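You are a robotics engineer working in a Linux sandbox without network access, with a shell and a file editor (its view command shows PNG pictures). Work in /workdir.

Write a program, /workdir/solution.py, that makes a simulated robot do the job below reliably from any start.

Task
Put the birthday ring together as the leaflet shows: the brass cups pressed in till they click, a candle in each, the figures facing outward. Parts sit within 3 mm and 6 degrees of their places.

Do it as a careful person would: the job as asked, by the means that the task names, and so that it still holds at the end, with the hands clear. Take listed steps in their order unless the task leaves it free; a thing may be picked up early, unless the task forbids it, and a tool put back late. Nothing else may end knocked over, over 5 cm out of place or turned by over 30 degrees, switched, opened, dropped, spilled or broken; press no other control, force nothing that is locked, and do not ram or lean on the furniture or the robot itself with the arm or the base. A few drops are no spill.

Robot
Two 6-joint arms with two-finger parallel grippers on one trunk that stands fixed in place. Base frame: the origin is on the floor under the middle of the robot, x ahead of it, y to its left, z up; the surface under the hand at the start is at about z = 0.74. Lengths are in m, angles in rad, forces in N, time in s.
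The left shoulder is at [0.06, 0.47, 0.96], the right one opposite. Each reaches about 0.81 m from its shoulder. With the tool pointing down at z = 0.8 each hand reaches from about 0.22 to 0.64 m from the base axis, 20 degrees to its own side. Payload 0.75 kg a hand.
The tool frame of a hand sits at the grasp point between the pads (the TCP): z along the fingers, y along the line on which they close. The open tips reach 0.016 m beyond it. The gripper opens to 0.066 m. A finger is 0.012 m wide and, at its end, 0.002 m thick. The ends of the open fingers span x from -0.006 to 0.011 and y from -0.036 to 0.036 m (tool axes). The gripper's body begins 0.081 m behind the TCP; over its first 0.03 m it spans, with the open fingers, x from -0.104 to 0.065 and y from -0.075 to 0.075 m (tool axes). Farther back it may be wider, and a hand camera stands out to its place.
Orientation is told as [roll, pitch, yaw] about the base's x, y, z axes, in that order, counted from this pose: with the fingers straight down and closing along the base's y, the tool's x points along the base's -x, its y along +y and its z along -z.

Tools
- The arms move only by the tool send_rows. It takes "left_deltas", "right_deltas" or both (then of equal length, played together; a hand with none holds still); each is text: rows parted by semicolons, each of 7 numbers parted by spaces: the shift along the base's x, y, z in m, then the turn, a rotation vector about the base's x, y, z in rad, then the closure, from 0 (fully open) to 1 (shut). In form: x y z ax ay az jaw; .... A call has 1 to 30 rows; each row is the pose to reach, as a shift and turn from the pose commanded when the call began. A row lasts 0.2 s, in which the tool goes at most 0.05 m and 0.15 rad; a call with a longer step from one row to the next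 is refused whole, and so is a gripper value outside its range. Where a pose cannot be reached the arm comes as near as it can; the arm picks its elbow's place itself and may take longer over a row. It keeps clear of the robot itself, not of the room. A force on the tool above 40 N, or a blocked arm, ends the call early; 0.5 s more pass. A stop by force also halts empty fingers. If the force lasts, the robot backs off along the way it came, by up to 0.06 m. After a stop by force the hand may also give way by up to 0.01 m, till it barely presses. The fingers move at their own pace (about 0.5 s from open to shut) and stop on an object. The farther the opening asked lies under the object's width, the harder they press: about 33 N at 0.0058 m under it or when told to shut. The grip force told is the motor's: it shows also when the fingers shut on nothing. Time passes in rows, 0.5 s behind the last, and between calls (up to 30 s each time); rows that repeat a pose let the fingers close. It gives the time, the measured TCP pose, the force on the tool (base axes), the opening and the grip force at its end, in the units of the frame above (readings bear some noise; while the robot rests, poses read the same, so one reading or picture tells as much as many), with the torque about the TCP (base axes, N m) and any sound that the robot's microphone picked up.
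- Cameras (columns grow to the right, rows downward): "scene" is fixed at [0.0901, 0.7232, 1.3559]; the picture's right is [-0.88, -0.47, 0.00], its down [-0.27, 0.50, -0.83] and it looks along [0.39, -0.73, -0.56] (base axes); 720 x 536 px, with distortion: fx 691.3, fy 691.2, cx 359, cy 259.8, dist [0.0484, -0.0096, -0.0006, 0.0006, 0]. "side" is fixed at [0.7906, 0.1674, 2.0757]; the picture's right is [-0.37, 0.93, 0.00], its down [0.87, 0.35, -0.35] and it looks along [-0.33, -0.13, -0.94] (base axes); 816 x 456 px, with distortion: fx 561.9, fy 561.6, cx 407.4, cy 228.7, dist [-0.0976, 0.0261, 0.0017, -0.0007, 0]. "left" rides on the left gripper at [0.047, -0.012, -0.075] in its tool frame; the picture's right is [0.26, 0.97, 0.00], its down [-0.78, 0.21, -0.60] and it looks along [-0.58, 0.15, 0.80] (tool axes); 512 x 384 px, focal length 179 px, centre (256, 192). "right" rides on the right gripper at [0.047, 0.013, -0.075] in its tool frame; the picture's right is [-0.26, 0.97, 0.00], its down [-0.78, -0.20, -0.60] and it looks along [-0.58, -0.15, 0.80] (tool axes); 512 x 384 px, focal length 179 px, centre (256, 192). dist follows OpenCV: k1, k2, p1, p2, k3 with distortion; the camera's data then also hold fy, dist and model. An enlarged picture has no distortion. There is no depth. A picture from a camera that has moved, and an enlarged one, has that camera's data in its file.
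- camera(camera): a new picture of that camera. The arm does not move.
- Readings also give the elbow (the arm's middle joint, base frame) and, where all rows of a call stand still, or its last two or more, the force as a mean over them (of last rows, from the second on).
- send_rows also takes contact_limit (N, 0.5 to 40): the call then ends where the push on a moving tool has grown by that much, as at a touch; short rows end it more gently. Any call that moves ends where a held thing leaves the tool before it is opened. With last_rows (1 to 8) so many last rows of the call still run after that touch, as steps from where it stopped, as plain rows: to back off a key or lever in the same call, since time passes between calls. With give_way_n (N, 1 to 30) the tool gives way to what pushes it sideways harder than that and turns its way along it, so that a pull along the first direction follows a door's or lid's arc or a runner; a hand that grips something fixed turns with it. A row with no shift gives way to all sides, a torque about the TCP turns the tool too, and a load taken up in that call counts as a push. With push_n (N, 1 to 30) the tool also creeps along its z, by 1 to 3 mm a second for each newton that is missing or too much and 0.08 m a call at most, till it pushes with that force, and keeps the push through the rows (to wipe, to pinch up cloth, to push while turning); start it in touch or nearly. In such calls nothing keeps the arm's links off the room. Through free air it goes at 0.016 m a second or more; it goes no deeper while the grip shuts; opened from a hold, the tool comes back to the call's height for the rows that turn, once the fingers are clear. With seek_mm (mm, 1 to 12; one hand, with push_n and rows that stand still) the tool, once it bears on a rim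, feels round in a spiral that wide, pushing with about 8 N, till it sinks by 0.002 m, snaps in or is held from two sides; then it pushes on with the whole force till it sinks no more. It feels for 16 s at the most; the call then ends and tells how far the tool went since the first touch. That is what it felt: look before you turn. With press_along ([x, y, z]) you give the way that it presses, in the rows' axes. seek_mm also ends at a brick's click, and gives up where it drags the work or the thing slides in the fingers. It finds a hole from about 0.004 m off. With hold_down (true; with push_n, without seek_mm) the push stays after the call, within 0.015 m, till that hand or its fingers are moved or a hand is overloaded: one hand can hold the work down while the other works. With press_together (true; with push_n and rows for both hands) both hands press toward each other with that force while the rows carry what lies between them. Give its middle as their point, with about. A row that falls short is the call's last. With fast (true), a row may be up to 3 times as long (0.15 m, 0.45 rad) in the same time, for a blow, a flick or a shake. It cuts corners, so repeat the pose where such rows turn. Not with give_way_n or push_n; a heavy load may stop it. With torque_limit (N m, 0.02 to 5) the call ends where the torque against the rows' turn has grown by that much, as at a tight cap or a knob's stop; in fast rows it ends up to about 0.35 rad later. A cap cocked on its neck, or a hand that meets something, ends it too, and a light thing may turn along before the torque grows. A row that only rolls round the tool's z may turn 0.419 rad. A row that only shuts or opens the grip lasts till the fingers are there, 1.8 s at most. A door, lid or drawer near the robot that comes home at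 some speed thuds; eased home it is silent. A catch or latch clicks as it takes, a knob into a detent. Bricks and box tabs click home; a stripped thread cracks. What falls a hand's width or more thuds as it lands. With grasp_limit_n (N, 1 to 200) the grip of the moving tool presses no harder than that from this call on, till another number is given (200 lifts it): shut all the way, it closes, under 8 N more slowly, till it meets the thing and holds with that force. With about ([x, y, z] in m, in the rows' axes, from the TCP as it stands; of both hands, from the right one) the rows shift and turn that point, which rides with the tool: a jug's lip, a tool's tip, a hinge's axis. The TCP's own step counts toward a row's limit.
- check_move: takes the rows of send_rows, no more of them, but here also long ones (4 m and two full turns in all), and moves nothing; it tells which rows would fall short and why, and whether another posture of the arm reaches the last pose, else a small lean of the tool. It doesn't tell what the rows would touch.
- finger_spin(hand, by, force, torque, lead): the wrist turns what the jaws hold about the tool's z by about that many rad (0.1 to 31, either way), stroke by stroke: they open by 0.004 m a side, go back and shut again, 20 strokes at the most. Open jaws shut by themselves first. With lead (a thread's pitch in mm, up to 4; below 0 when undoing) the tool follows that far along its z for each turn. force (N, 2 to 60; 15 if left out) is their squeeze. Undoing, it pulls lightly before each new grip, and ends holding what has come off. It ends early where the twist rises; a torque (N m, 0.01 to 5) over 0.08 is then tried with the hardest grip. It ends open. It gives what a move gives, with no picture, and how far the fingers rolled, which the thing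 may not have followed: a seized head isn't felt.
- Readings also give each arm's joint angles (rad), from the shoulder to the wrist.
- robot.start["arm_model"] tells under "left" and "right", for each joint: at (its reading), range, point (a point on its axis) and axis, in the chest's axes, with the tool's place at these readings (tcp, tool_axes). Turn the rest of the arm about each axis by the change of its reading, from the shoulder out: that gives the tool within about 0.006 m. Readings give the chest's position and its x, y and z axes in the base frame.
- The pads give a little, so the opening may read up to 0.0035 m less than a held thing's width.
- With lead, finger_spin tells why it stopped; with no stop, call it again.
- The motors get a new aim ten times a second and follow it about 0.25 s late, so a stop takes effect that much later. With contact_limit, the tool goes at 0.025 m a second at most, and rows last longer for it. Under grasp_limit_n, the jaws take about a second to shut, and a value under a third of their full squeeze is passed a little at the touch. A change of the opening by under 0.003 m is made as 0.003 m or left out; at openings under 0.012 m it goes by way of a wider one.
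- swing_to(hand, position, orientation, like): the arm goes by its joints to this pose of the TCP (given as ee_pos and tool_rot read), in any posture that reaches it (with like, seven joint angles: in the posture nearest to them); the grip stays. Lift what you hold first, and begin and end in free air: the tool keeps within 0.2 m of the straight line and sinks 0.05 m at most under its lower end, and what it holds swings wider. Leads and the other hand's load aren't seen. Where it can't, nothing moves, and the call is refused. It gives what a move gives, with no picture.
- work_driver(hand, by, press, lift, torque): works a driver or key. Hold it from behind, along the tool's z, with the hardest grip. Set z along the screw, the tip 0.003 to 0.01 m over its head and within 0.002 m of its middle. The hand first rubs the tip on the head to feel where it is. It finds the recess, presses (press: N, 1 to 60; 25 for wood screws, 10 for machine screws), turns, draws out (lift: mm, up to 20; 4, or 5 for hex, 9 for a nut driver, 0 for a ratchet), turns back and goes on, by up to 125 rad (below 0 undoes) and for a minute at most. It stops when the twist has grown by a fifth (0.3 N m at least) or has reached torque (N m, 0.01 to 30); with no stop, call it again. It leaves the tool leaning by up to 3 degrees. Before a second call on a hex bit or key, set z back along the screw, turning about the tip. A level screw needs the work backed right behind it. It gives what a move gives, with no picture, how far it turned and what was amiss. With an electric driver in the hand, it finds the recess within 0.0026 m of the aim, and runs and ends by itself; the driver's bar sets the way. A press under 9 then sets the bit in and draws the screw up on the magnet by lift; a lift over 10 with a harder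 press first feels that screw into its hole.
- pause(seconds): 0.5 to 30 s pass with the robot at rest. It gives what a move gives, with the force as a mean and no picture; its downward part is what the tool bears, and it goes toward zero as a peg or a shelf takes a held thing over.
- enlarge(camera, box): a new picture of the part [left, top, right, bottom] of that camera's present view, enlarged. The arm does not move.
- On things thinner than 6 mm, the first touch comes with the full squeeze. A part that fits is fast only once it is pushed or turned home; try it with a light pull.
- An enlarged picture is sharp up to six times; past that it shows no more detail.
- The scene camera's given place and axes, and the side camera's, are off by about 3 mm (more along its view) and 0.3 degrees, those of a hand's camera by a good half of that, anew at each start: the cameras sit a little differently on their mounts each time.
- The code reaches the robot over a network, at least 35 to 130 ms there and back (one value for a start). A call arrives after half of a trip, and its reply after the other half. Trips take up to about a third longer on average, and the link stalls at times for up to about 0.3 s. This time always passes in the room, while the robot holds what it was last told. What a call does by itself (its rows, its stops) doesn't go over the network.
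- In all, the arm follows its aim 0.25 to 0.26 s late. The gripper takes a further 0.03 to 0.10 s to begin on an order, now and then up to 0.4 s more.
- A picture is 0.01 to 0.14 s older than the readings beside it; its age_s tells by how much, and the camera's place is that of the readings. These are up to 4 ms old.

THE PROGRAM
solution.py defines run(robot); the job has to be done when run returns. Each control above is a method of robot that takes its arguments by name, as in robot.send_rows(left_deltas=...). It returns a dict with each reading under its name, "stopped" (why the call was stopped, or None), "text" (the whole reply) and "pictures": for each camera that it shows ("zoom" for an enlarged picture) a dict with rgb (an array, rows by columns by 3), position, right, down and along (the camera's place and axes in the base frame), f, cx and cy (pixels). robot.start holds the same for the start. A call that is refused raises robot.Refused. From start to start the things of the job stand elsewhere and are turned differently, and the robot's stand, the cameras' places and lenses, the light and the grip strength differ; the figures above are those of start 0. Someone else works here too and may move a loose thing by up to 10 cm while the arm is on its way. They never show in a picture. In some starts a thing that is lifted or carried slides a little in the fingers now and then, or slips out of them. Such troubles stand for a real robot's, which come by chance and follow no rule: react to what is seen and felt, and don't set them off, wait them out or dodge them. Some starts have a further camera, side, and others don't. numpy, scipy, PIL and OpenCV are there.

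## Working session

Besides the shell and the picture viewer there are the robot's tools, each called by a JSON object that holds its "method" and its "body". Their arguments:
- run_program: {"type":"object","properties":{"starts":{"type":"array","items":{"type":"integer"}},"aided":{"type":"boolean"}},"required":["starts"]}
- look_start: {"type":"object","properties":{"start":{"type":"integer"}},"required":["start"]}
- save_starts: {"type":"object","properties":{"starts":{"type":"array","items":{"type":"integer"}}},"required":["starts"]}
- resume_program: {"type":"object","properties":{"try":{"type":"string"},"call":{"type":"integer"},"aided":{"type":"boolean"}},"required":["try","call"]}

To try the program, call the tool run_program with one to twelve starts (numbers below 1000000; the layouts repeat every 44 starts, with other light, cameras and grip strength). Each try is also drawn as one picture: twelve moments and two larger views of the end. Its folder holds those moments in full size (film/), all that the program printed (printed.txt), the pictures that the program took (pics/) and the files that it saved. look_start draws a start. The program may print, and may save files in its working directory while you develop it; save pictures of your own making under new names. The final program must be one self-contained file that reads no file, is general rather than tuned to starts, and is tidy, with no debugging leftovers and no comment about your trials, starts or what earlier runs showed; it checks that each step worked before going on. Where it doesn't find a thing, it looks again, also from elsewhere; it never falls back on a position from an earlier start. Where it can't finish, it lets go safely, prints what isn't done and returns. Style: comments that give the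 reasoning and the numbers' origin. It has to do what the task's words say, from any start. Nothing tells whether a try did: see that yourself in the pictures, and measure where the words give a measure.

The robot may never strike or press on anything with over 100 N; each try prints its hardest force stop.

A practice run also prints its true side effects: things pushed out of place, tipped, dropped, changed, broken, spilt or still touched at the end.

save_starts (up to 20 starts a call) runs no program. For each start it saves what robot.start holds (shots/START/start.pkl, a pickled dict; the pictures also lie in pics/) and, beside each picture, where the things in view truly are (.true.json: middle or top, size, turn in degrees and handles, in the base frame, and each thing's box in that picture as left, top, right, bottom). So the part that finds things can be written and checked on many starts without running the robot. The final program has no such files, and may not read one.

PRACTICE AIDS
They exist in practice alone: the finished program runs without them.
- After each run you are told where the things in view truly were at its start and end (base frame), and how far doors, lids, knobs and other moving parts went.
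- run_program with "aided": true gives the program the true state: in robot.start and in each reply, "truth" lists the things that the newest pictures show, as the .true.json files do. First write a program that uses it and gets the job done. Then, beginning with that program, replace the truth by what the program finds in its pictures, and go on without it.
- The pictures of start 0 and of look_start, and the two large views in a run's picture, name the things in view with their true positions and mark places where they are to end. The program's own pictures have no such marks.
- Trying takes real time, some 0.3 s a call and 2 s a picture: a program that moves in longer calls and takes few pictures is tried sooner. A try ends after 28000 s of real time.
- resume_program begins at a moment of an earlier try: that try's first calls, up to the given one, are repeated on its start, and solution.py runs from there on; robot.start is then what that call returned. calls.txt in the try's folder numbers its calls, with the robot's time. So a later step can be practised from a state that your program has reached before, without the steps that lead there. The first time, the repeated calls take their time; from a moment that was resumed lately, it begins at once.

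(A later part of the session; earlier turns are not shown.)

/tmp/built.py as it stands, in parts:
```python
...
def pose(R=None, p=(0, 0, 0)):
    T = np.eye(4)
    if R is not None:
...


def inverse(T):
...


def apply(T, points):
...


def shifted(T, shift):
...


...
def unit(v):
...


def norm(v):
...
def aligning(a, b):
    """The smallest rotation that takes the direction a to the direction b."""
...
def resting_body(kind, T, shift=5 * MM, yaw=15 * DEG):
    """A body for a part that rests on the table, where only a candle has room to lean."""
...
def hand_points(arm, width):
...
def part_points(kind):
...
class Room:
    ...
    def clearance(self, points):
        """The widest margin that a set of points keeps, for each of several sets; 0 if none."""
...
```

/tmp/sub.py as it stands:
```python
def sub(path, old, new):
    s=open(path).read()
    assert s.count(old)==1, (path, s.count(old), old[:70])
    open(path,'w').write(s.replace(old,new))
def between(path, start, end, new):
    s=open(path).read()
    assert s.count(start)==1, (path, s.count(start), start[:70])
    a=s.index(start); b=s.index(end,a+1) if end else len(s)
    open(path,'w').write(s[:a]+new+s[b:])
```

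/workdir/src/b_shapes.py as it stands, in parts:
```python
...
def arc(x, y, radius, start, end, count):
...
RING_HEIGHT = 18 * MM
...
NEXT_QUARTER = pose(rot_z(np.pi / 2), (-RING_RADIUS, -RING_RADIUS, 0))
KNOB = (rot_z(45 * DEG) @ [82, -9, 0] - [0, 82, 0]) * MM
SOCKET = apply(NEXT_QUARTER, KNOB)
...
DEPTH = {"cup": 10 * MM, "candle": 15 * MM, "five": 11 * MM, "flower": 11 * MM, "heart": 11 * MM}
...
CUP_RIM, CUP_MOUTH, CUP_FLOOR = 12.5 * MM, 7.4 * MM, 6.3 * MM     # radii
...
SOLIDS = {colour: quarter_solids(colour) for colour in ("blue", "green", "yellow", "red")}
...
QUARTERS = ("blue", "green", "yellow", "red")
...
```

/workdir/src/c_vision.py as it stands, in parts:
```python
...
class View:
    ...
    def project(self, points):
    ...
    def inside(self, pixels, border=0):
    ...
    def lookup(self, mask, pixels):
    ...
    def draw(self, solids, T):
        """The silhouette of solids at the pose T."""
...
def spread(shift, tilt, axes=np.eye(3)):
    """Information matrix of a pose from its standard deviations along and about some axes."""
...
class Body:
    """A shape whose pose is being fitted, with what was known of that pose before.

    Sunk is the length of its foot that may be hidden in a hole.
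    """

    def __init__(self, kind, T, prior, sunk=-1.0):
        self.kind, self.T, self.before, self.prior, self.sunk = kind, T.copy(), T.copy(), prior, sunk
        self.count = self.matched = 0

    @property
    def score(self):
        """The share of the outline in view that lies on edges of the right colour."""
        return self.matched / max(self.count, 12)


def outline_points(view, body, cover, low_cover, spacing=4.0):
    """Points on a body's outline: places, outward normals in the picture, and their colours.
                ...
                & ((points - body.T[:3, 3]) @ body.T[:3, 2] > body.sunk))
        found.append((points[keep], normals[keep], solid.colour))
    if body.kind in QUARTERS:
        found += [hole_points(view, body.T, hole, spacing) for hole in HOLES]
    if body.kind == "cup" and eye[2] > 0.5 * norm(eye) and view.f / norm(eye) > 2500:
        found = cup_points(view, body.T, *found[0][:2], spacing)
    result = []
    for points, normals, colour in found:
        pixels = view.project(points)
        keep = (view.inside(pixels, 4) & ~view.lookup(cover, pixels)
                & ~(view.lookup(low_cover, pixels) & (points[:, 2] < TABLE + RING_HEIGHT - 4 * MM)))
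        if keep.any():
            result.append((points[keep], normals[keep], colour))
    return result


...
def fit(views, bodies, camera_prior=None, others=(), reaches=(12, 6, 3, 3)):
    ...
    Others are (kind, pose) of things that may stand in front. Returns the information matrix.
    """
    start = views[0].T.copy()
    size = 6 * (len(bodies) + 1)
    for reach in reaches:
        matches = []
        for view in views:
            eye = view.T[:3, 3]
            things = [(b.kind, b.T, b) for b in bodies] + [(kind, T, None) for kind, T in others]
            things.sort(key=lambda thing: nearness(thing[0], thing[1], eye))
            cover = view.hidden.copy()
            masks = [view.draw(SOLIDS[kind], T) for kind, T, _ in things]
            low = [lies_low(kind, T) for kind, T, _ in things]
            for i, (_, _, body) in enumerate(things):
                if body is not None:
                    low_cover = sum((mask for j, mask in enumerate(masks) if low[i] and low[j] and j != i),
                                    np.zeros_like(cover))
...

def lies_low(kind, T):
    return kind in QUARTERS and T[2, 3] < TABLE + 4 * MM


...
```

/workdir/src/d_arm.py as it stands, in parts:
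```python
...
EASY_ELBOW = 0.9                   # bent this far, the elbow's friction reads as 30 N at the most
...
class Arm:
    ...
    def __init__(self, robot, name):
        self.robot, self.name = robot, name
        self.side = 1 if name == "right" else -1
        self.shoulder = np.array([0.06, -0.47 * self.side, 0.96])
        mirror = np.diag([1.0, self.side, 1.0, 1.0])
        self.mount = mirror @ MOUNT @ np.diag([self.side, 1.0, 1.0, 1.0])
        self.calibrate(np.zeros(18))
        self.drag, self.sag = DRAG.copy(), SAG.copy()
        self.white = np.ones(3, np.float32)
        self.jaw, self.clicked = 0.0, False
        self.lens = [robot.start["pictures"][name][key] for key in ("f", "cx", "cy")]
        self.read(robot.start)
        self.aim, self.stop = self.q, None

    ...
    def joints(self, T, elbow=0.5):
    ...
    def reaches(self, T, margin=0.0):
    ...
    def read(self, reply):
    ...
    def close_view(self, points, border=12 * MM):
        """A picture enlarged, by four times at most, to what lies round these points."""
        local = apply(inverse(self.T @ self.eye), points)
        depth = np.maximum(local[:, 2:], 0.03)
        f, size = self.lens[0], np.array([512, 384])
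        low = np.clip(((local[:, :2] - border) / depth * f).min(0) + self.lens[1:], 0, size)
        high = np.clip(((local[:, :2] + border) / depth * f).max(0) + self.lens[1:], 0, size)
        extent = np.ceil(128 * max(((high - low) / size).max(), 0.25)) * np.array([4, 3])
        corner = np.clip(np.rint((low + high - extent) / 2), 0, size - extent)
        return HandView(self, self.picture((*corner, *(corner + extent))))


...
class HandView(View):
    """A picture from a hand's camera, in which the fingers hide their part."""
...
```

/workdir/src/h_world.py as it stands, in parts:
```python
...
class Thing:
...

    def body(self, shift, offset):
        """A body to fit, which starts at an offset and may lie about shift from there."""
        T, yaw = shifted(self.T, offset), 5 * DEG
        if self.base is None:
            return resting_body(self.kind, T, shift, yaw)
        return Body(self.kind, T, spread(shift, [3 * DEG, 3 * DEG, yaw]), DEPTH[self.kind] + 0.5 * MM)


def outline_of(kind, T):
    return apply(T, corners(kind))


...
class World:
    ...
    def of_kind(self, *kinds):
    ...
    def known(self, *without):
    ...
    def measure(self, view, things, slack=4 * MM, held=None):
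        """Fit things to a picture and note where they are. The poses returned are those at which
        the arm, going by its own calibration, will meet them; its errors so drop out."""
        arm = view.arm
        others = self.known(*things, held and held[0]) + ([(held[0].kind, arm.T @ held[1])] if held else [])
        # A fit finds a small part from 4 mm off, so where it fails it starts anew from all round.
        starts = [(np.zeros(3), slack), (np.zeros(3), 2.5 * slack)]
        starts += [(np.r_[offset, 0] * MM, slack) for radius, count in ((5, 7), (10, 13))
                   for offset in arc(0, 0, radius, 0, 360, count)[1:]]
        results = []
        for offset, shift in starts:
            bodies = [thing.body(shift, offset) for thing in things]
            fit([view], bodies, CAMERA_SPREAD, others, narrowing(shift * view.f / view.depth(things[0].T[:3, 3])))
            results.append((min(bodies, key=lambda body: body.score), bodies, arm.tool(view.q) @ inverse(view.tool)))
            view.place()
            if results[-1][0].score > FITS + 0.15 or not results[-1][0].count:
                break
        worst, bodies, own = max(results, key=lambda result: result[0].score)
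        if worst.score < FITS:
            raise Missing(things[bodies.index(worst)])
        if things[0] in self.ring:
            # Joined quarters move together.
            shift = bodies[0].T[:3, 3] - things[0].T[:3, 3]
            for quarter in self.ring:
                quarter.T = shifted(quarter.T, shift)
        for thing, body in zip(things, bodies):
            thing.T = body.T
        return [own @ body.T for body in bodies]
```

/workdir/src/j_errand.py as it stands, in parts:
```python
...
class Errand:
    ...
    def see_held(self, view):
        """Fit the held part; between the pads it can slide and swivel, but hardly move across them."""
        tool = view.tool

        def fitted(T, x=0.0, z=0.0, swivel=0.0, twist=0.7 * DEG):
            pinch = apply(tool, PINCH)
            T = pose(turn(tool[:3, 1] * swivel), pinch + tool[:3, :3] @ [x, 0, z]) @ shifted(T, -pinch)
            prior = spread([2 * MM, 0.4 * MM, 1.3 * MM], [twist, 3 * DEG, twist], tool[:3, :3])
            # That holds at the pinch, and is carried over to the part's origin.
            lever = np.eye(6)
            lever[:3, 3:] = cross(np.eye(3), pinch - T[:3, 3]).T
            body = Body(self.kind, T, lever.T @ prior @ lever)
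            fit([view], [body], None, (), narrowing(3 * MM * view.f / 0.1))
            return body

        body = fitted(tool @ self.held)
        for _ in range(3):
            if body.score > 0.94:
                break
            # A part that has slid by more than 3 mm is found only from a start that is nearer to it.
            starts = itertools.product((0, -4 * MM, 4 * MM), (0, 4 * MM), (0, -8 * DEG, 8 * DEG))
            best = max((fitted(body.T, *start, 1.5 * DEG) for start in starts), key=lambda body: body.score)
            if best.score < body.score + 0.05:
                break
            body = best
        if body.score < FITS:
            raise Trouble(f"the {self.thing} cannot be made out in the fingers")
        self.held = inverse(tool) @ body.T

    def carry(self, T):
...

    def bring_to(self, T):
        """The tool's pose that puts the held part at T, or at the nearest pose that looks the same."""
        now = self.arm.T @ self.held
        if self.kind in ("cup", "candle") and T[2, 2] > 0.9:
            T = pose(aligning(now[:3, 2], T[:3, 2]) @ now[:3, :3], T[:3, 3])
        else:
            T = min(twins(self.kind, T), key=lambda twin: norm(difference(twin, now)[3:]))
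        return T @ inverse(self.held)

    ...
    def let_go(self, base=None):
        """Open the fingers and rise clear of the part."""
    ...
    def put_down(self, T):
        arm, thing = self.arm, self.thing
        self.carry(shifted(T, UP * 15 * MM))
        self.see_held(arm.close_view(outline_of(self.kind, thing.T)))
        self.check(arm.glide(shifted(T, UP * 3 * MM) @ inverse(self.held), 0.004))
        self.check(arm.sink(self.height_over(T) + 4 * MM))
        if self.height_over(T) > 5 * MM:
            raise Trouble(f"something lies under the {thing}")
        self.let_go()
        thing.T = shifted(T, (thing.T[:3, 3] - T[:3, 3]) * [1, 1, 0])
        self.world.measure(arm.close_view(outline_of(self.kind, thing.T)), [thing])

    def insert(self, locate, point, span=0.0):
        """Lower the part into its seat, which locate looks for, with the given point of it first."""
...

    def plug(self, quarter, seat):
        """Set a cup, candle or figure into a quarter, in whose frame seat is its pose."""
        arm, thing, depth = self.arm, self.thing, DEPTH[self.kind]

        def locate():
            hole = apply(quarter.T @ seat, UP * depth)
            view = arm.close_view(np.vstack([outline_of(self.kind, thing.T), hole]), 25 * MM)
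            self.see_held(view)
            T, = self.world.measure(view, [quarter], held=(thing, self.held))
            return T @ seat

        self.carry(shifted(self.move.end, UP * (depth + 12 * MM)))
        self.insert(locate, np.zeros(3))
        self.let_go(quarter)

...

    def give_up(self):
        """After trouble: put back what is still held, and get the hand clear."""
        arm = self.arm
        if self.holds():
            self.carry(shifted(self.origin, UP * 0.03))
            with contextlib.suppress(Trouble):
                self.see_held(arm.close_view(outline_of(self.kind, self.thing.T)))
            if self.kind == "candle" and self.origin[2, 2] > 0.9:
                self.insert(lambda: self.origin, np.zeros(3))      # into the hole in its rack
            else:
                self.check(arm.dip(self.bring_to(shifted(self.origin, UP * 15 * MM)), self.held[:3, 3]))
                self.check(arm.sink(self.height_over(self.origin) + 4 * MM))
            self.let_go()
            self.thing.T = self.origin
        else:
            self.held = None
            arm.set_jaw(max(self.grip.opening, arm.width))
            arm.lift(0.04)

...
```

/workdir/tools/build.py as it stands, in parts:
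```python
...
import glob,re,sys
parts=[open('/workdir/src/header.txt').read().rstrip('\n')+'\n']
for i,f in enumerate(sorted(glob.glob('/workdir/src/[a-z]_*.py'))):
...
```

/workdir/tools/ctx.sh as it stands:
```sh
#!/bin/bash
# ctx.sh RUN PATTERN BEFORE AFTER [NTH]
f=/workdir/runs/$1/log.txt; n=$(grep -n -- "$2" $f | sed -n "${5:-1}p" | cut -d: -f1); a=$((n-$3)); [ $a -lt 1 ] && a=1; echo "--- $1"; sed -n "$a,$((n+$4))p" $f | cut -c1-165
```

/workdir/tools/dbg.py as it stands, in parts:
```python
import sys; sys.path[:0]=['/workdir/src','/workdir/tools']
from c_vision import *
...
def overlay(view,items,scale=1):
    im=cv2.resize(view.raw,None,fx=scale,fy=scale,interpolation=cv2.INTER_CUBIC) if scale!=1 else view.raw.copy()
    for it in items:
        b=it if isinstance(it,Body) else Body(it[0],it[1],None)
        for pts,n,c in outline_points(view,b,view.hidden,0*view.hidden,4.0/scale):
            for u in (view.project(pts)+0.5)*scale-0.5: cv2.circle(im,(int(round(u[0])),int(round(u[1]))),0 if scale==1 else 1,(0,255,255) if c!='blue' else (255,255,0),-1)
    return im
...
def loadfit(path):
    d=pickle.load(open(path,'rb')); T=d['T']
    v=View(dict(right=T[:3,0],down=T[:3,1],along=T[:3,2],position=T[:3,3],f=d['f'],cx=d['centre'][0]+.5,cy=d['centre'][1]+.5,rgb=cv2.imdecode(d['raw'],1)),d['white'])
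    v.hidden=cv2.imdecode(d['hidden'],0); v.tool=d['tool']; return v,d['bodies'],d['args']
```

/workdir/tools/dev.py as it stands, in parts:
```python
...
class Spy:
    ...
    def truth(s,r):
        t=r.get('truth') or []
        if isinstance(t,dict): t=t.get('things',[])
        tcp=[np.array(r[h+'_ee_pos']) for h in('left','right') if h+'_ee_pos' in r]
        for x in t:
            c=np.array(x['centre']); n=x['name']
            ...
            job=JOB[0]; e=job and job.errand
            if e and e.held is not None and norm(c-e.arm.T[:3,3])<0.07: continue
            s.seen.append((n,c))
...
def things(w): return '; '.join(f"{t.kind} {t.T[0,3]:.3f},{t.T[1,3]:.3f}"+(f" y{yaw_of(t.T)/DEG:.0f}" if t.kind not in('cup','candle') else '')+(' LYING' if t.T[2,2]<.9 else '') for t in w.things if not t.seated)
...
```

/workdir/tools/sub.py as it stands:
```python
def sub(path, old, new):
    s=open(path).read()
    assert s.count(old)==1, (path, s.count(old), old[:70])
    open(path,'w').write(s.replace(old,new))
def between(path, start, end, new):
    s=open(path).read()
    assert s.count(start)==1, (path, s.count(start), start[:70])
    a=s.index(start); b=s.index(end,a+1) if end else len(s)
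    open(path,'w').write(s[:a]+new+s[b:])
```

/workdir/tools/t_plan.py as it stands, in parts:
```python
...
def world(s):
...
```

```bash
cd /workdir; sed -i 's/norm(c-e.arm.T\[:3,3\])<0.07: continue/min(norm(c-p) for p in tcp)<0.08: continue/' tools/dev.py; for d in runs/030*; do echo $d; grep -E 'PRINT|>>.*(stopped|thud)' $d/log.txt | cut -c1-150; done; tools/ctx.sh 030_start3 'passed its limit' 4 8; tools/ctx.sh 030_start6 'five is not where' 14 12
```

```text
runs/030_start3
    >> 334 send_rows stopped in row 8 (right hand): the force on the tool passed its limit at 43 N (the readings are from after the stop); the command
runs/030_start4
runs/030_start5
PRINT Looking again, since the yellow quarter is not where it was.
runs/030_start6
PRINT Looking again, since the five is not where it was.
PRINT Looking again, since the flower does not go in.
--- 030_start3
STEP call 329 t 522 a cup in the yellow quarter ring [356.7 -50.9] 2
   fit o61 yellow 1.00/75 [-0.3 -0.1  0.   0.   0.  -2.4]
   dip 2 calls [-0.3 -1.1 -3.4 -9.   3.3  3.4] F [-11.6, -11.4, 2.2]
    >> 334 send_rows heard: snap
    >> 334 send_rows stopped in row 8 (right hand): the force on the tool passed its limit at 43 N (the readings are from after the stop); the commanded pose is now 
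   press 38.0 clicked True [ 0.2  0.2 -1.2  0.   0.   0. ]
STEP call 336 t 530 a cup in the red quarter ring [356.4 -51. ] 2
  pick cup right lean 8 w 25.0 final True [ 520.7 -372.9] -> [430.4 -79.8] elbow 1.39 1.12 
   fit o62 cup 0.91/145 [-1.4 -1.4 -0.  -0.  -0.1  4.9]
   fit o63 cup 0.97/143 [ 0.4 -0.3  0.5 -7.1 -4.3 -0.1]
  picked w 23.8 held off [-0.1 -0.3  0.5  7.1 -4.2  1. ]
MOVED 343 brass candle cup [0.43, -0.08, 0.783] tilt 0 from belief 62 mm
   fit o64 cup 0.94/122 [ 0.   0.   0.  -1.9 -0.4  0. ]
--- 030_start6
STEP call 81 t 158 the blue quarter ring [308. -16.] -30
  pick five left lean 16 w 12.0 final False [377.5 -44.9] -> [335. 155.] elbow 1.08 1.52 
   fit o7 five 0.93/120 [-0.3  0.5  0.  -0.4 -0.   3.7]
   fit o8 five 0.81/70 [-0.2 -0.4 -0.1 -9.5 -0.1 -1.4]
     refit o9 five 0.92/73 [ -6.    5.    0.4  82.3 102.2  -0.6]
  picked w 11.5 held off [  -7.7    0.4   -1.4   -8.8 -130.9   -1.3]
MOVED 90 five figure [0.349, 0.107, 0.788] tilt 10 from belief 154 mm
MOVED 91 five figure [0.329, 0.161, 0.785] tilt 7 from belief 211 mm
   fit o10 five 0.84/69 [-0.1 -0.1  0.  -0.6  1.   0.5]
     refit o11 five 0.95/42 [  6.5  -6.6  -4.2 -97.1 -95.7   3.8]
   sink 1 calls, to seat 2.3 went [ 0.9 -1.1 -7.3 -6.1 -3.8  1.5] F [1.3, -0.3, 4.6]
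MOVED 96 five figure [0.352, 0.144, 0.749] tilt 96 from belief 20 mm
   fit o12 five 0.08/113 [ 0.8 -0.4 -0.   0.  -0.  -9.2]
     refit o13 five 0.18/113 [ 2.3 -3.3  0.  -0.   0.   6.5]
PRINT Looking again, since the five is not where it was.
GIVE UP holds False w 25.6
FIND AGAIN five call 100
   find five 3 [96 81 0.328,0.150 L] [49 16 0.342,0.156]
STEP call 112 t 220 the blue quarter ring [308. -16.] -30
  pick blue left lean 0 w 44.0 final True [447.7  83.9] -> [349.  55.] elbow 1.10 1.35 
   fit o14 blue 0.96/301 [-1.2  1.   0.  -0.  -0.1 -0.3]
   fit o15 blue 0.95/287 [ 0.2 -0.3  0.2 -0.5  0.6  1.7]
  picked w 44.8 held off [ 0.6  0.2 -0.8 -0.7 -0.4 -1.6]
   fit o16 blue 0.92/283 [-0.   0.2  0.3  0.8  6.4 -1.1]
   sink 1 calls, to seat 0.7 went [ 0.7 -1.2 -0.7 -6.  -2.3  0.2] F [-8.5, 11.6, 12.9]
   fit o17 blue 0.96/314 [ 0.4 -0.1  0.   0.2  0.4  1.2]
STEP call 129 t 257 the green quarter ring [306.8 -15. ] -30
```

```bash
cd /workdir; tools/ctx.sh 030_start6 'flower does not go' 34 3; cd runs/030_start6; rm -f /tmp/m.png; python3 ../../tools/mont.py /tmp/m.png 3 512 o00[7-9]five.jpg o01[0-2]five.jpg
```

```text
--- 030_start6
MOVED 558 flower figure [0.315, 0.062, 0.852] tilt 1 from belief 223 mm
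   fit o124 flower 1.00/67 [ 0.1 -0.  -0.2 -0.8 -2.9  0.3]
   fit o125 blue 1.00/77 [ -0.4   2.1   0.   -0.    0.  -49.7]
   dip 4 calls [-0.3 -0.5 -2.1  1.4 -5.1 -0.2] F [6.9, 20.6, 9.4]
   sink 1 calls, to seat 7.9 went [ 0.2  0.9 -0.3  4.7 -0.8  1.4] F [-2.7, -4.9, 11.4]
   fit o126 flower 0.97/68 [-0.1  0.1 -0.6  1.9  0.7  0.9]
   fit o127 blue 1.00/92 [-0.1 -0.2  0.  -0.  -0.  -3.7]
   dip 3 calls [ 0.9  1.4 -0.9  4.8 -0.2 -1.2] F [-0.3, 1.9, 6.4]
   sink 1 calls, to seat 9.1 went [ 0.1  0.1 -0.1 -0.  -0.  -0. ] F [-11.1, -28.3, 11.7]
   fit o128 flower 0.93/67 [-0.1  0.1 -0.7  1.   1.2  1. ]
   fit o129 blue 0.99/78 [-0.  0.  0. -0. -0. -1.]
   dip 3 calls [-0.3 -1.1 -1.  -1.2  0.1 -6.1] F [-4.0, -15.9, 6.5]
   sink 1 calls, to seat 9.0 went [ 0.8  1.3 -0.3  4.3 -2.8  2.4] F [-2.5, -3.8, 11.2]
   fit o130 flower 0.94/68 [-0.2  0.1 -0.6  2.4  1.6  0.7]
   fit o131 blue 0.99/81 [ 0.1 -0.2  0.  -0.  -0.   0.7]
   dip 3 calls [ 0.8  1.  -0.8  2.8 -5.6  1.7] F [2.7, 9.0, 7.9]
   sink 1 calls, to seat 9.2 went [ 0.2  0.8 -0.4  3.8 -0.7 -0.9] F [-3.2, -7.8, 11.7]
   fit o132 flower 0.93/68 [-0.   0.2 -0.6  1.4 -1.2  0.8]
   fit o133 blue 1.00/91 [-0.2  0.3  0.  -0.  -0.   4.4]
   dip 4 calls [ 0.6 -0.2 -0.6  3.  -3.5 -6.5] F [-9.1, -26.4, 4.9]
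   sink 1 calls, to seat 9.4 went [ 0.5  0.7 -0.1  2.6 -1.5  0.8] F [-11.7, -31.3, 8.8]
   fit o134 flower 0.93/67 [-0.1  0.1 -0.6  0.9  1.8  1.5]
   fit o135 blue 0.99/80 [-0.7 -0.8 -0.  -0.   0.   1.5]
   dip 2 calls [ 0.4  0.  -0.5  1.  -2.4 -1.8] F [-0.8, -1.3, 6.8]
   sink 1 calls, to seat 9.5 went [ 0.3  0.4  0.   1.6 -2.3  0.6] F [-9.6, -25.8, 9.5]
   fit o136 flower 0.97/65 [-0.2  0.1 -0.5  2.1  2.2 -0.2]
   fit o137 blue 1.00/79 [ 0.5  0.8  0.  -0.  -0.  -1.6]
   dip 5 calls [-0.  -0.1 -1.4 -2.9 -2.8  3.3] F [-4.0, -11.5, 4.9]
   sink 1 calls, to seat 8.6 went [ 0.3  0.5 -0.1  2.8 -0.5  0.9] F [-11.3, -28.9, 10.2]
   fit o138 flower 0.88/67 [-0.1  0.2 -0.6  3.   1.4  0.5]
     refit o139 flower 0.94/64 [-0.   0.4 -1.5  4.7 -5.5  1. ]
   fit o140 blue 0.94/81 [ 0.1  0.2  0.  -0.  -0.  -3.5]
   dip 4 calls [ 0.4 -0.2 -1.4  3.3 -1.6 -1. ] F [2.7, 8.4, 4.4]
   sink 1 calls, to seat 8.6 went [ 0.7  0.6 -0.3  3.3 -3.6  1.2] F [-2.6, -6.0, 10.8]
PRINT Looking again, since the flower does not go in.
GIVE UP holds True w 11.2
MOVED 612 flower figure [0.351, -0.154, 0.875] tilt 3 from belief 225 mm
MOVED 613 flower figure [0.353, -0.153, 0.797] tilt 3 from belief 225 mm
```

View /tmp/m.png

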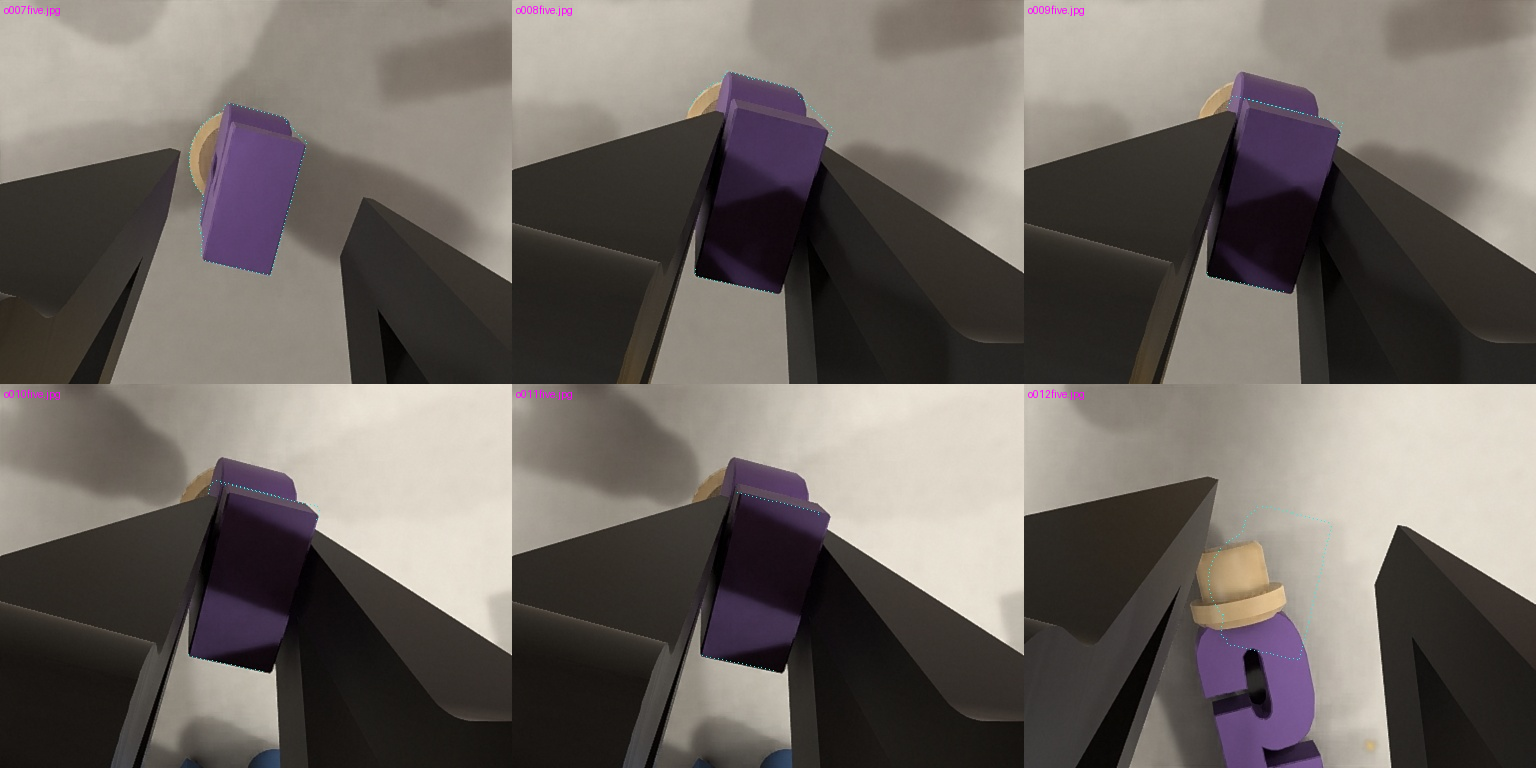

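```bash
cd /workdir; tools/ctx.sh 030_start6 'MOVED 558' 6 0;  tools/ctx.sh 030_start6 'flower does not go' 0 34 | grep -v MOVED; cd runs/030_start6; rm -f /tmp/m.png; python3 ../../tools/mont.py /tmp/m.png 3 512 o123flower.jpg o124flower.jpg o125blue.jpg o128flower.jpg o137blue.jpg o138flower.jpg
```

```text
--- 030_start6
  misfit a five in the yellow quarter 2.3 mm 1.3 deg
STEP call 549 t 904 a flower in the blue quarter ring [314.9 -15.4] -27
  pick flower right lean 16 w 12.0 final True [ 352.1 -155.3] -> [321.6  66.3] elbow 1.49 0.80 
   fit o122 flower 0.99/165 [ -0.5  -1.4  -0.    0.   -0.1 -20.8]
   fit o123 flower 0.91/93 [ 0.4  0.6 -0.2  4.8  4.5  4.7]
  picked w 11.2 held off [ 0.7 -0.2 -0.5 -4.2 -3.3 -6.1]
MOVED 558 flower figure [0.315, 0.062, 0.852] tilt 1 from belief 223 mm
--- 030_start6
PRINT Looking again, since the flower does not go in.
GIVE UP holds True w 11.2
   fit o141 flower 0.77/93 [-0.2 -0.5 -1.1 -8.7 -0.1 -2. ]
     refit o142 flower 0.83/95 [ -0.1  -0.6  -1.9 -11.3  -2.7  -6.2]
     refit o143 flower 0.89/91 [  0.2  -0.6  -4.1 -20.8  -3.4   2.7]
   dip 4 calls [-1.3 -1.4 -3.7 -7.   6.5  9.4] F [-9.5, -9.6, 2.6]
   sink 3 calls, to seat 11.3 went [  0.1  -0.1 -12.9  -3.9   3.8   2. ] F [-7.5, -8.0, 17.7]
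STEP call 624 t 1004 a flower in the blue quarter ring [310.4 -11.2] -30
  pick flower right lean -24 w 12.0 final False [ 351.6 -156.9] -> [245. 155.] elbow 2.08 0.85 
   fit o144 flower 0.99/172 [-0.7 -2.  -0.   0.2 -0.3 -4.1]
   fit o145 flower 0.99/110 [ 0.3  0.6  0.3 25.6 -3.6  5.8]
  picked w 11.2 held off [ -0.1  -0.1  -0.5  -6.1 -25.5  -3.7]
   fit o146 flower 0.90/103 [ 0.2  0.9 -1.5 41.4 -1.1 -0.9]
   sink 2 calls, to seat 2.4 went [-0.1  0.8 -4.   5.1  1.8  1.1] F [-8.1, -25.0, 10.1]
   fit o147 flower 0.95/167 [-0.2 -0.4 -0.   0.2 -0.1 -6.8]
STEP call 640 t 1030 a flower in the blue quarter ring [310.4 -11.2] -30
  pick flower left lean 0 w 12.0 final True [244.1 153.9] -> [321.3  70.1] elbow 2.03 1.51 
   fit o148 flower 0.81/160 [-0.9  1.4 -0.  -0.1 -0.1  4.8]
   fit o149 flower 0.99/91 [-0.  -0.3 -0.1 -4.  -0.4 -0.9]
  picked w 10.9 held off [-0.5 -0.  -0.4 -0.4 -4.   0.9]
   fit o150 flower 0.98/66 [-0.2 -0.1  0.1  0.2  5.9 -1.2]
   fit o151 blue 0.91/107 [-2.1  1.1  0.  -0.   0.1 27.9]
   dip 2 calls [ 0.1  0.5 -0.8 -0.7  2.3 -1.7] F [-2.3, 2.4, 7.2]
   sink 1 calls, to seat 9.2 went [ 0.7 -1.1 -0.5 -6.5 -4.3  1.2] F [-0.5, 1.5, 16.2]
   fit o152 flower 0.98/63 [ 0.2  0.2 -0.3  4.7 -5.9  0.7]
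   fit o153 blue 0.93/110 [-1.6  0.6  0.  -0.   0.  18.3]
   dip 2 calls [-0.3  1.2 -1.8 -1.3 -0.6 13. ] F [-4.9, 6.0, 5.6]
   sink 2 calls, to seat 8.2 went [ 0.4 -1.1 -9.6 -0.8  0.9  1.4] F [-4.9, 6.4, 14.4]
   fit o154 blue 0.97/177 [-0.5  0.1  0.   0.2  0.2 13.2] flower 0.99/105 [ 0.5 -0.8 -1.  -1.5 -6.2  6.3]
  misfit a flower in the blue quarter 1.8 mm 1.7 deg
```

View /tmp/m.png

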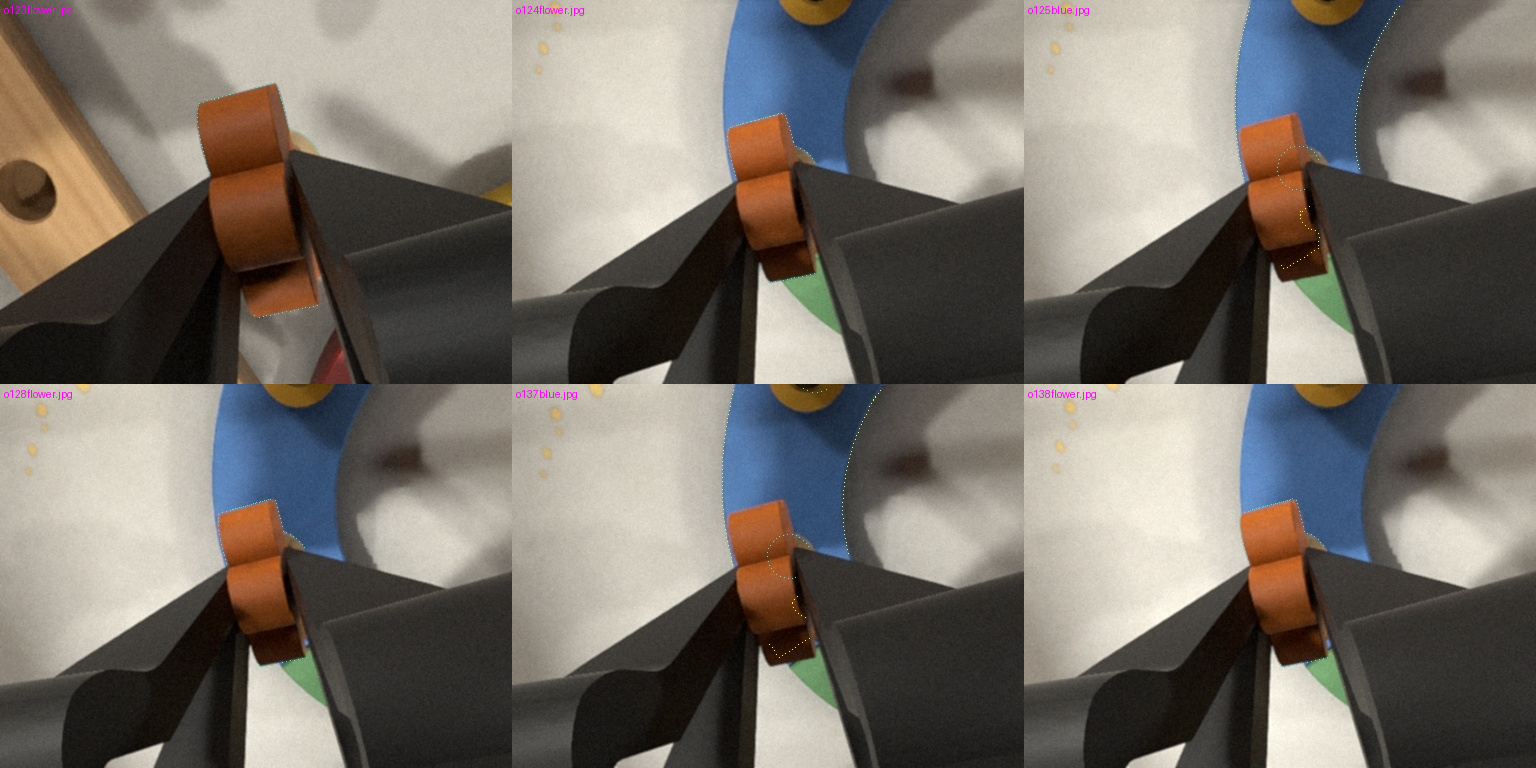

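```bash
cd /workdir; cat > /tmp/p4.py <<'E'
import sys; sys.path[:0]=['/workdir/tools']
from sub import *
S='/workdir/src/'
c=S+'c_vision.py'
sub(c,'''    Sunk is the length of its foot that may be hidden in a hole.
    """
''','''    Sunk is the length of its foot that may be hidden in a hole. Cups holds the poses, in a
    quarter's own frame, of the cups that are fast in it.
    """
''')
sub(c,'''        self.count = self.matched = 0

    @property
    def score''','''        self.cups = []
        self.count = self.matched = 0

    def pieces(self):
        return [self] + [Body("cup", self.T @ seat, None, DEPTH["cup"] + 0.5 * MM) for seat in self.cups]

    @property
    def score''')
between(c,'''            things = [(b.kind, b.T, b) for b in bodies]''','''                        pixels = view.project(points)
                        offset, quality''','''            things = [(piece, body) for body in bodies for piece in body.pieces()]
            things += [(Body(kind, T, None), None) for kind, T in others]
            things.sort(key=lambda thing: nearness(thing[0], eye))
            cover = view.hidden.copy()
            masks = [view.draw(SOLIDS[piece.kind], piece.T) for piece, _ in things]
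            low = [lies_low(piece) for piece, _ in things]
            for i, (piece, body) in enumerate(things):
                if body is not None:
                    low_cover = sum((mask for j, mask in enumerate(masks) if low[i] and low[j] and j != i),
                                    np.zeros_like(cover))
                    for points, normals, colour in outline_points(view, piece, cover, low_cover):
''')
between(c,'''def lies_low''',None,'''def lies_low(body):
    return body.kind in QUARTERS and body.T[2, 3] < TABLE + 4 * MM


def nearness(body, eye):
    """Sorts things from front to back; quarters on the table lie under everything else."""
    if lies_low(body):
        return 10.0
    return norm(body.T[:2, 3] - eye[:2]) - 5 * max(body.T[2, 3] - TABLE, 0)
''')
d=S+'d_arm.py'
sub(d,'''        self.lens = [robot.start["pictures"][name][key] for key in ("f", "cx", "cy")]
''','''        self.frame = robot.start["pictures"][name]     # a whole picture, for the camera's lens
''')
sub(d,'''        f, size = self.lens[0], np.array([512, 384])
        low = np.clip(((local[:, :2] - border) / depth * f).min(0) + self.lens[1:], 0, size)
        high = np.clip(((local[:, :2] + border) / depth * f).max(0) + self.lens[1:], 0, size)
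''','''        f, centre, size = self.frame["f"], [self.frame["cx"], self.frame["cy"]], np.array([512, 384])
        low = np.clip(((local[:, :2] - border) / depth * f).min(0) + centre, 0, size)
        high = np.clip(((local[:, :2] + border) / depth * f).max(0) + centre, 0, size)
''')
h=S+'h_world.py'
between(h,'''    def body(self, shift''','''

def outline_of''','''    def body(self, shift, offset):
        """A body to fit, which starts at an offset and may lie about shift from there."""
        # What is seen of a quarter may leave its place along its arc open; joined, it rarely turns.
        T, yaw = shifted(self.T, offset), shift / 0.2 if self.seated and self.kind in QUARTERS else 5 * DEG
        if self.base is None:
            return resting_body(self.kind, T, shift, yaw)
        return Body(self.kind, T, spread(shift, [3 * DEG, 3 * DEG, yaw]), DEPTH[self.kind] + 0.5 * MM)
''')
sub(h,'''        others = self.known(*things, held and held[0]) + ([(held[0].kind, arm.T @ held[1])] if held else [])
''','''        cups = [cup for cup in self.of_kind("cup") if cup.clicked and cup.base is things[0] and cup not in things]
        others = self.known(*things, *cups, held and held[0]) + ([(held[0].kind, arm.T @ held[1])] if held else [])
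''')
sub(h,'''            bodies = [thing.body(shift, offset) for thing in things]
''','''            bodies = [thing.body(shift, offset) for thing in things]
            bodies[0].cups = [cup.local for cup in cups]
''')
j=S+'j_errand.py'
sub(j,'''            if body.score > 0.94:
                break
            # A part that has slid by more than 3 mm is found only from a start that is nearer to it.
''','''            # A part that has slid by more than 3 mm is found only from a start that is nearer to it.
            # Most parts then score about 0.5, but a cup's circles still fit when it has swivelled.
            if body.score > (0.94 if self.kind == "cup" else 0.68):
                break
''')
sub(j,"if best.score < body.score + 0.05:","if best.score < body.score + 0.05 or best.matched <= body.matched:")
between(j,'''    def plug(self''','''    def give_up''','''    def see_past(self, quarter, points, hover):
        """Where a quarter is, seen from near a hovering pose of the held part, but so that neither
        it nor the hand hides these points of the quarter's own frame."""
        arm, tool, points = self.arm, hover @ inverse(self.held), apply(quarter.T, points)
        whole = HandView(arm, arm.frame)
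        cover = cv2.dilate(whole.hidden | whole.draw(SOLIDS[self.kind], arm.T @ self.held), np.ones((7, 7)))
        room = self.world.room(self.thing)
        load = np.vstack([hand_points(arm, arm.width), apply(self.held, part_points(self.kind))])

        def worth(T):
            pixels = whole.project(apply(arm.T @ inverse(T), points))
            shown = np.mean(whole.inside(pixels, 10) & ~whole.lookup(cover, pixels))
            return min(shown, 0.85) - norm(T[:3, 3] - tool[:3, 3]) / 0.2

        steps = np.array([-80, -60, -40, -25, -12, 0, 12, 25, 40, 60, 80]) * MM
        poses = sorted((shifted(tool, (x, y, z)) for x in steps for y in steps for z in (0, 0.02, 0.04)), key=worth)
        best = next((T for T in poses[::-1] if arm.reaches(T) and room.clearance(apply(T, load)) >= 8 * MM
                     and arm.joints(T)[2] > min(arm.joints(tool)[2], EASY_ELBOW) - 0.02), tool)
        self.carry(best @ self.held)
        return self.world.measure(arm.close_view(points, 0.025), [quarter], held=(self.thing, self.held))[0]

    def hover(self, T):
        """Bring the held part to a pose, and see how it lies in the fingers there."""
        self.carry(self.bring_to(T) @ self.held if self.arrived else T)
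        self.see_held(self.arm.close_view(outline_of(self.kind, self.thing.T)))

    def plug(self, quarter, seat):
        """Set a cup, candle or figure into a quarter, in whose frame seat is its pose."""
        depth = DEPTH[self.kind]
        mouth = apply(seat, np.insert(arc(0, 0, CUP_RIM, 0, 360, 24), 2, depth, axis=1))
        raised = UP * (depth + 12 * MM)

        def locate():
            T = self.see_past(quarter, mouth, shifted(self.move.end, raised)) @ seat
            self.hover(self.bring_to(shifted(T, raised)) @ self.held)
            return T

        self.insert(locate, np.zeros(3))
        self.let_go(quarter)

    def join(self, before, after=None):
        """Lower a quarter's knob into the socket before it; the last one also takes the first knob."""
        raised, rim = UP * (RING_HEIGHT + 15 * MM), SOLIDS[self.kind][0].rings[-1]

        def see_end(quarter, end):
            return self.see_past(quarter, rim[norm(rim - end) < 0.055], shifted(self.move.end, raised))

        def locate():
            seat = see_end(before, SOCKET) @ NEXT_QUARTER
            if after is not None:
                # The three lie with some play, so the misfit is shared between both joints.
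                knob, socket = apply(seat, KNOB), apply(see_end(after, KNOB), KNOB)
                R = aligning(unit(apply(seat, SOCKET) - knob), unit(socket - knob)) @ seat[:3, :3]
                seat = pose(R, (knob + socket - R @ (KNOB + SOCKET)) / 2)
            self.hover(shifted(seat, raised))
            return seat

        self.insert(locate, *((KNOB, 0.02) if after is None else ((KNOB + SOCKET) / 2, 0.06)))
        self.let_go()
        self.thing.T = before.T @ NEXT_QUARTER

''')
sub(j,"self.carry(self.bring_to(T) @ self.held if self.arrived else T)","self.carry(T)")
sub(j,'''        self.carry(shifted(T, UP * 15 * MM))
        self.see_held(arm.close_view(outline_of(self.kind, thing.T)))
''','''        self.hover(shifted(T, UP * 15 * MM))
''')
# hover is defined next to carry
s=open(j).read(); a=s.index('    def hover('); b=s.index('    def plug('); blk=s[a:b]; s=s[:a]+s[b:]; a=s.index('    def bring_to('); open(j,'w').write(s[:a]+blk+s[a:])
sub('/workdir/tools/dbg.py','''        for pts,n,c in outline_points(view,b,view.hidden,0*view.hidden,4.0/scale):''','''        for pts,n,c in [x for p in b.pieces() for x in outline_points(view,p,view.hidden,0*view.hidden,4.0/scale)]:''')
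sub('/workdir/tools/dbg.py',"    v.hidden=cv2","    for b in d['bodies']: b.cups=getattr(b,'cups',[])\n    v.hidden=cv2")
E
python3 /tmp/p4.py; cd src; python3 -c "import k_job"; grep -n 'lens\|lies_low\|nearness' *.py
```

```text
c_vision.py:271:            things.sort(key=lambda thing: nearness(thing[0], eye))
c_vision.py:274:            low = [lies_low(piece) for piece, _ in things]
c_vision.py:327:def lies_low(body):
c_vision.py:331:def nearness(body, eye):
c_vision.py:333:    if lies_low(body):
d_arm.py:43:        self.frame = robot.start["pictures"][name]     # a whole picture, for the camera's lens
```

```bash
cd /workdir; sed -i 's/if cup.clicked and cup.base is things\[0\]/if cup.seated and cup.base is things[0]/' src/h_world.py; sed -i 's/of the cups that are fast in it/of the cups that sit in it/' src/c_vision.py
```

```text
(no output)
```

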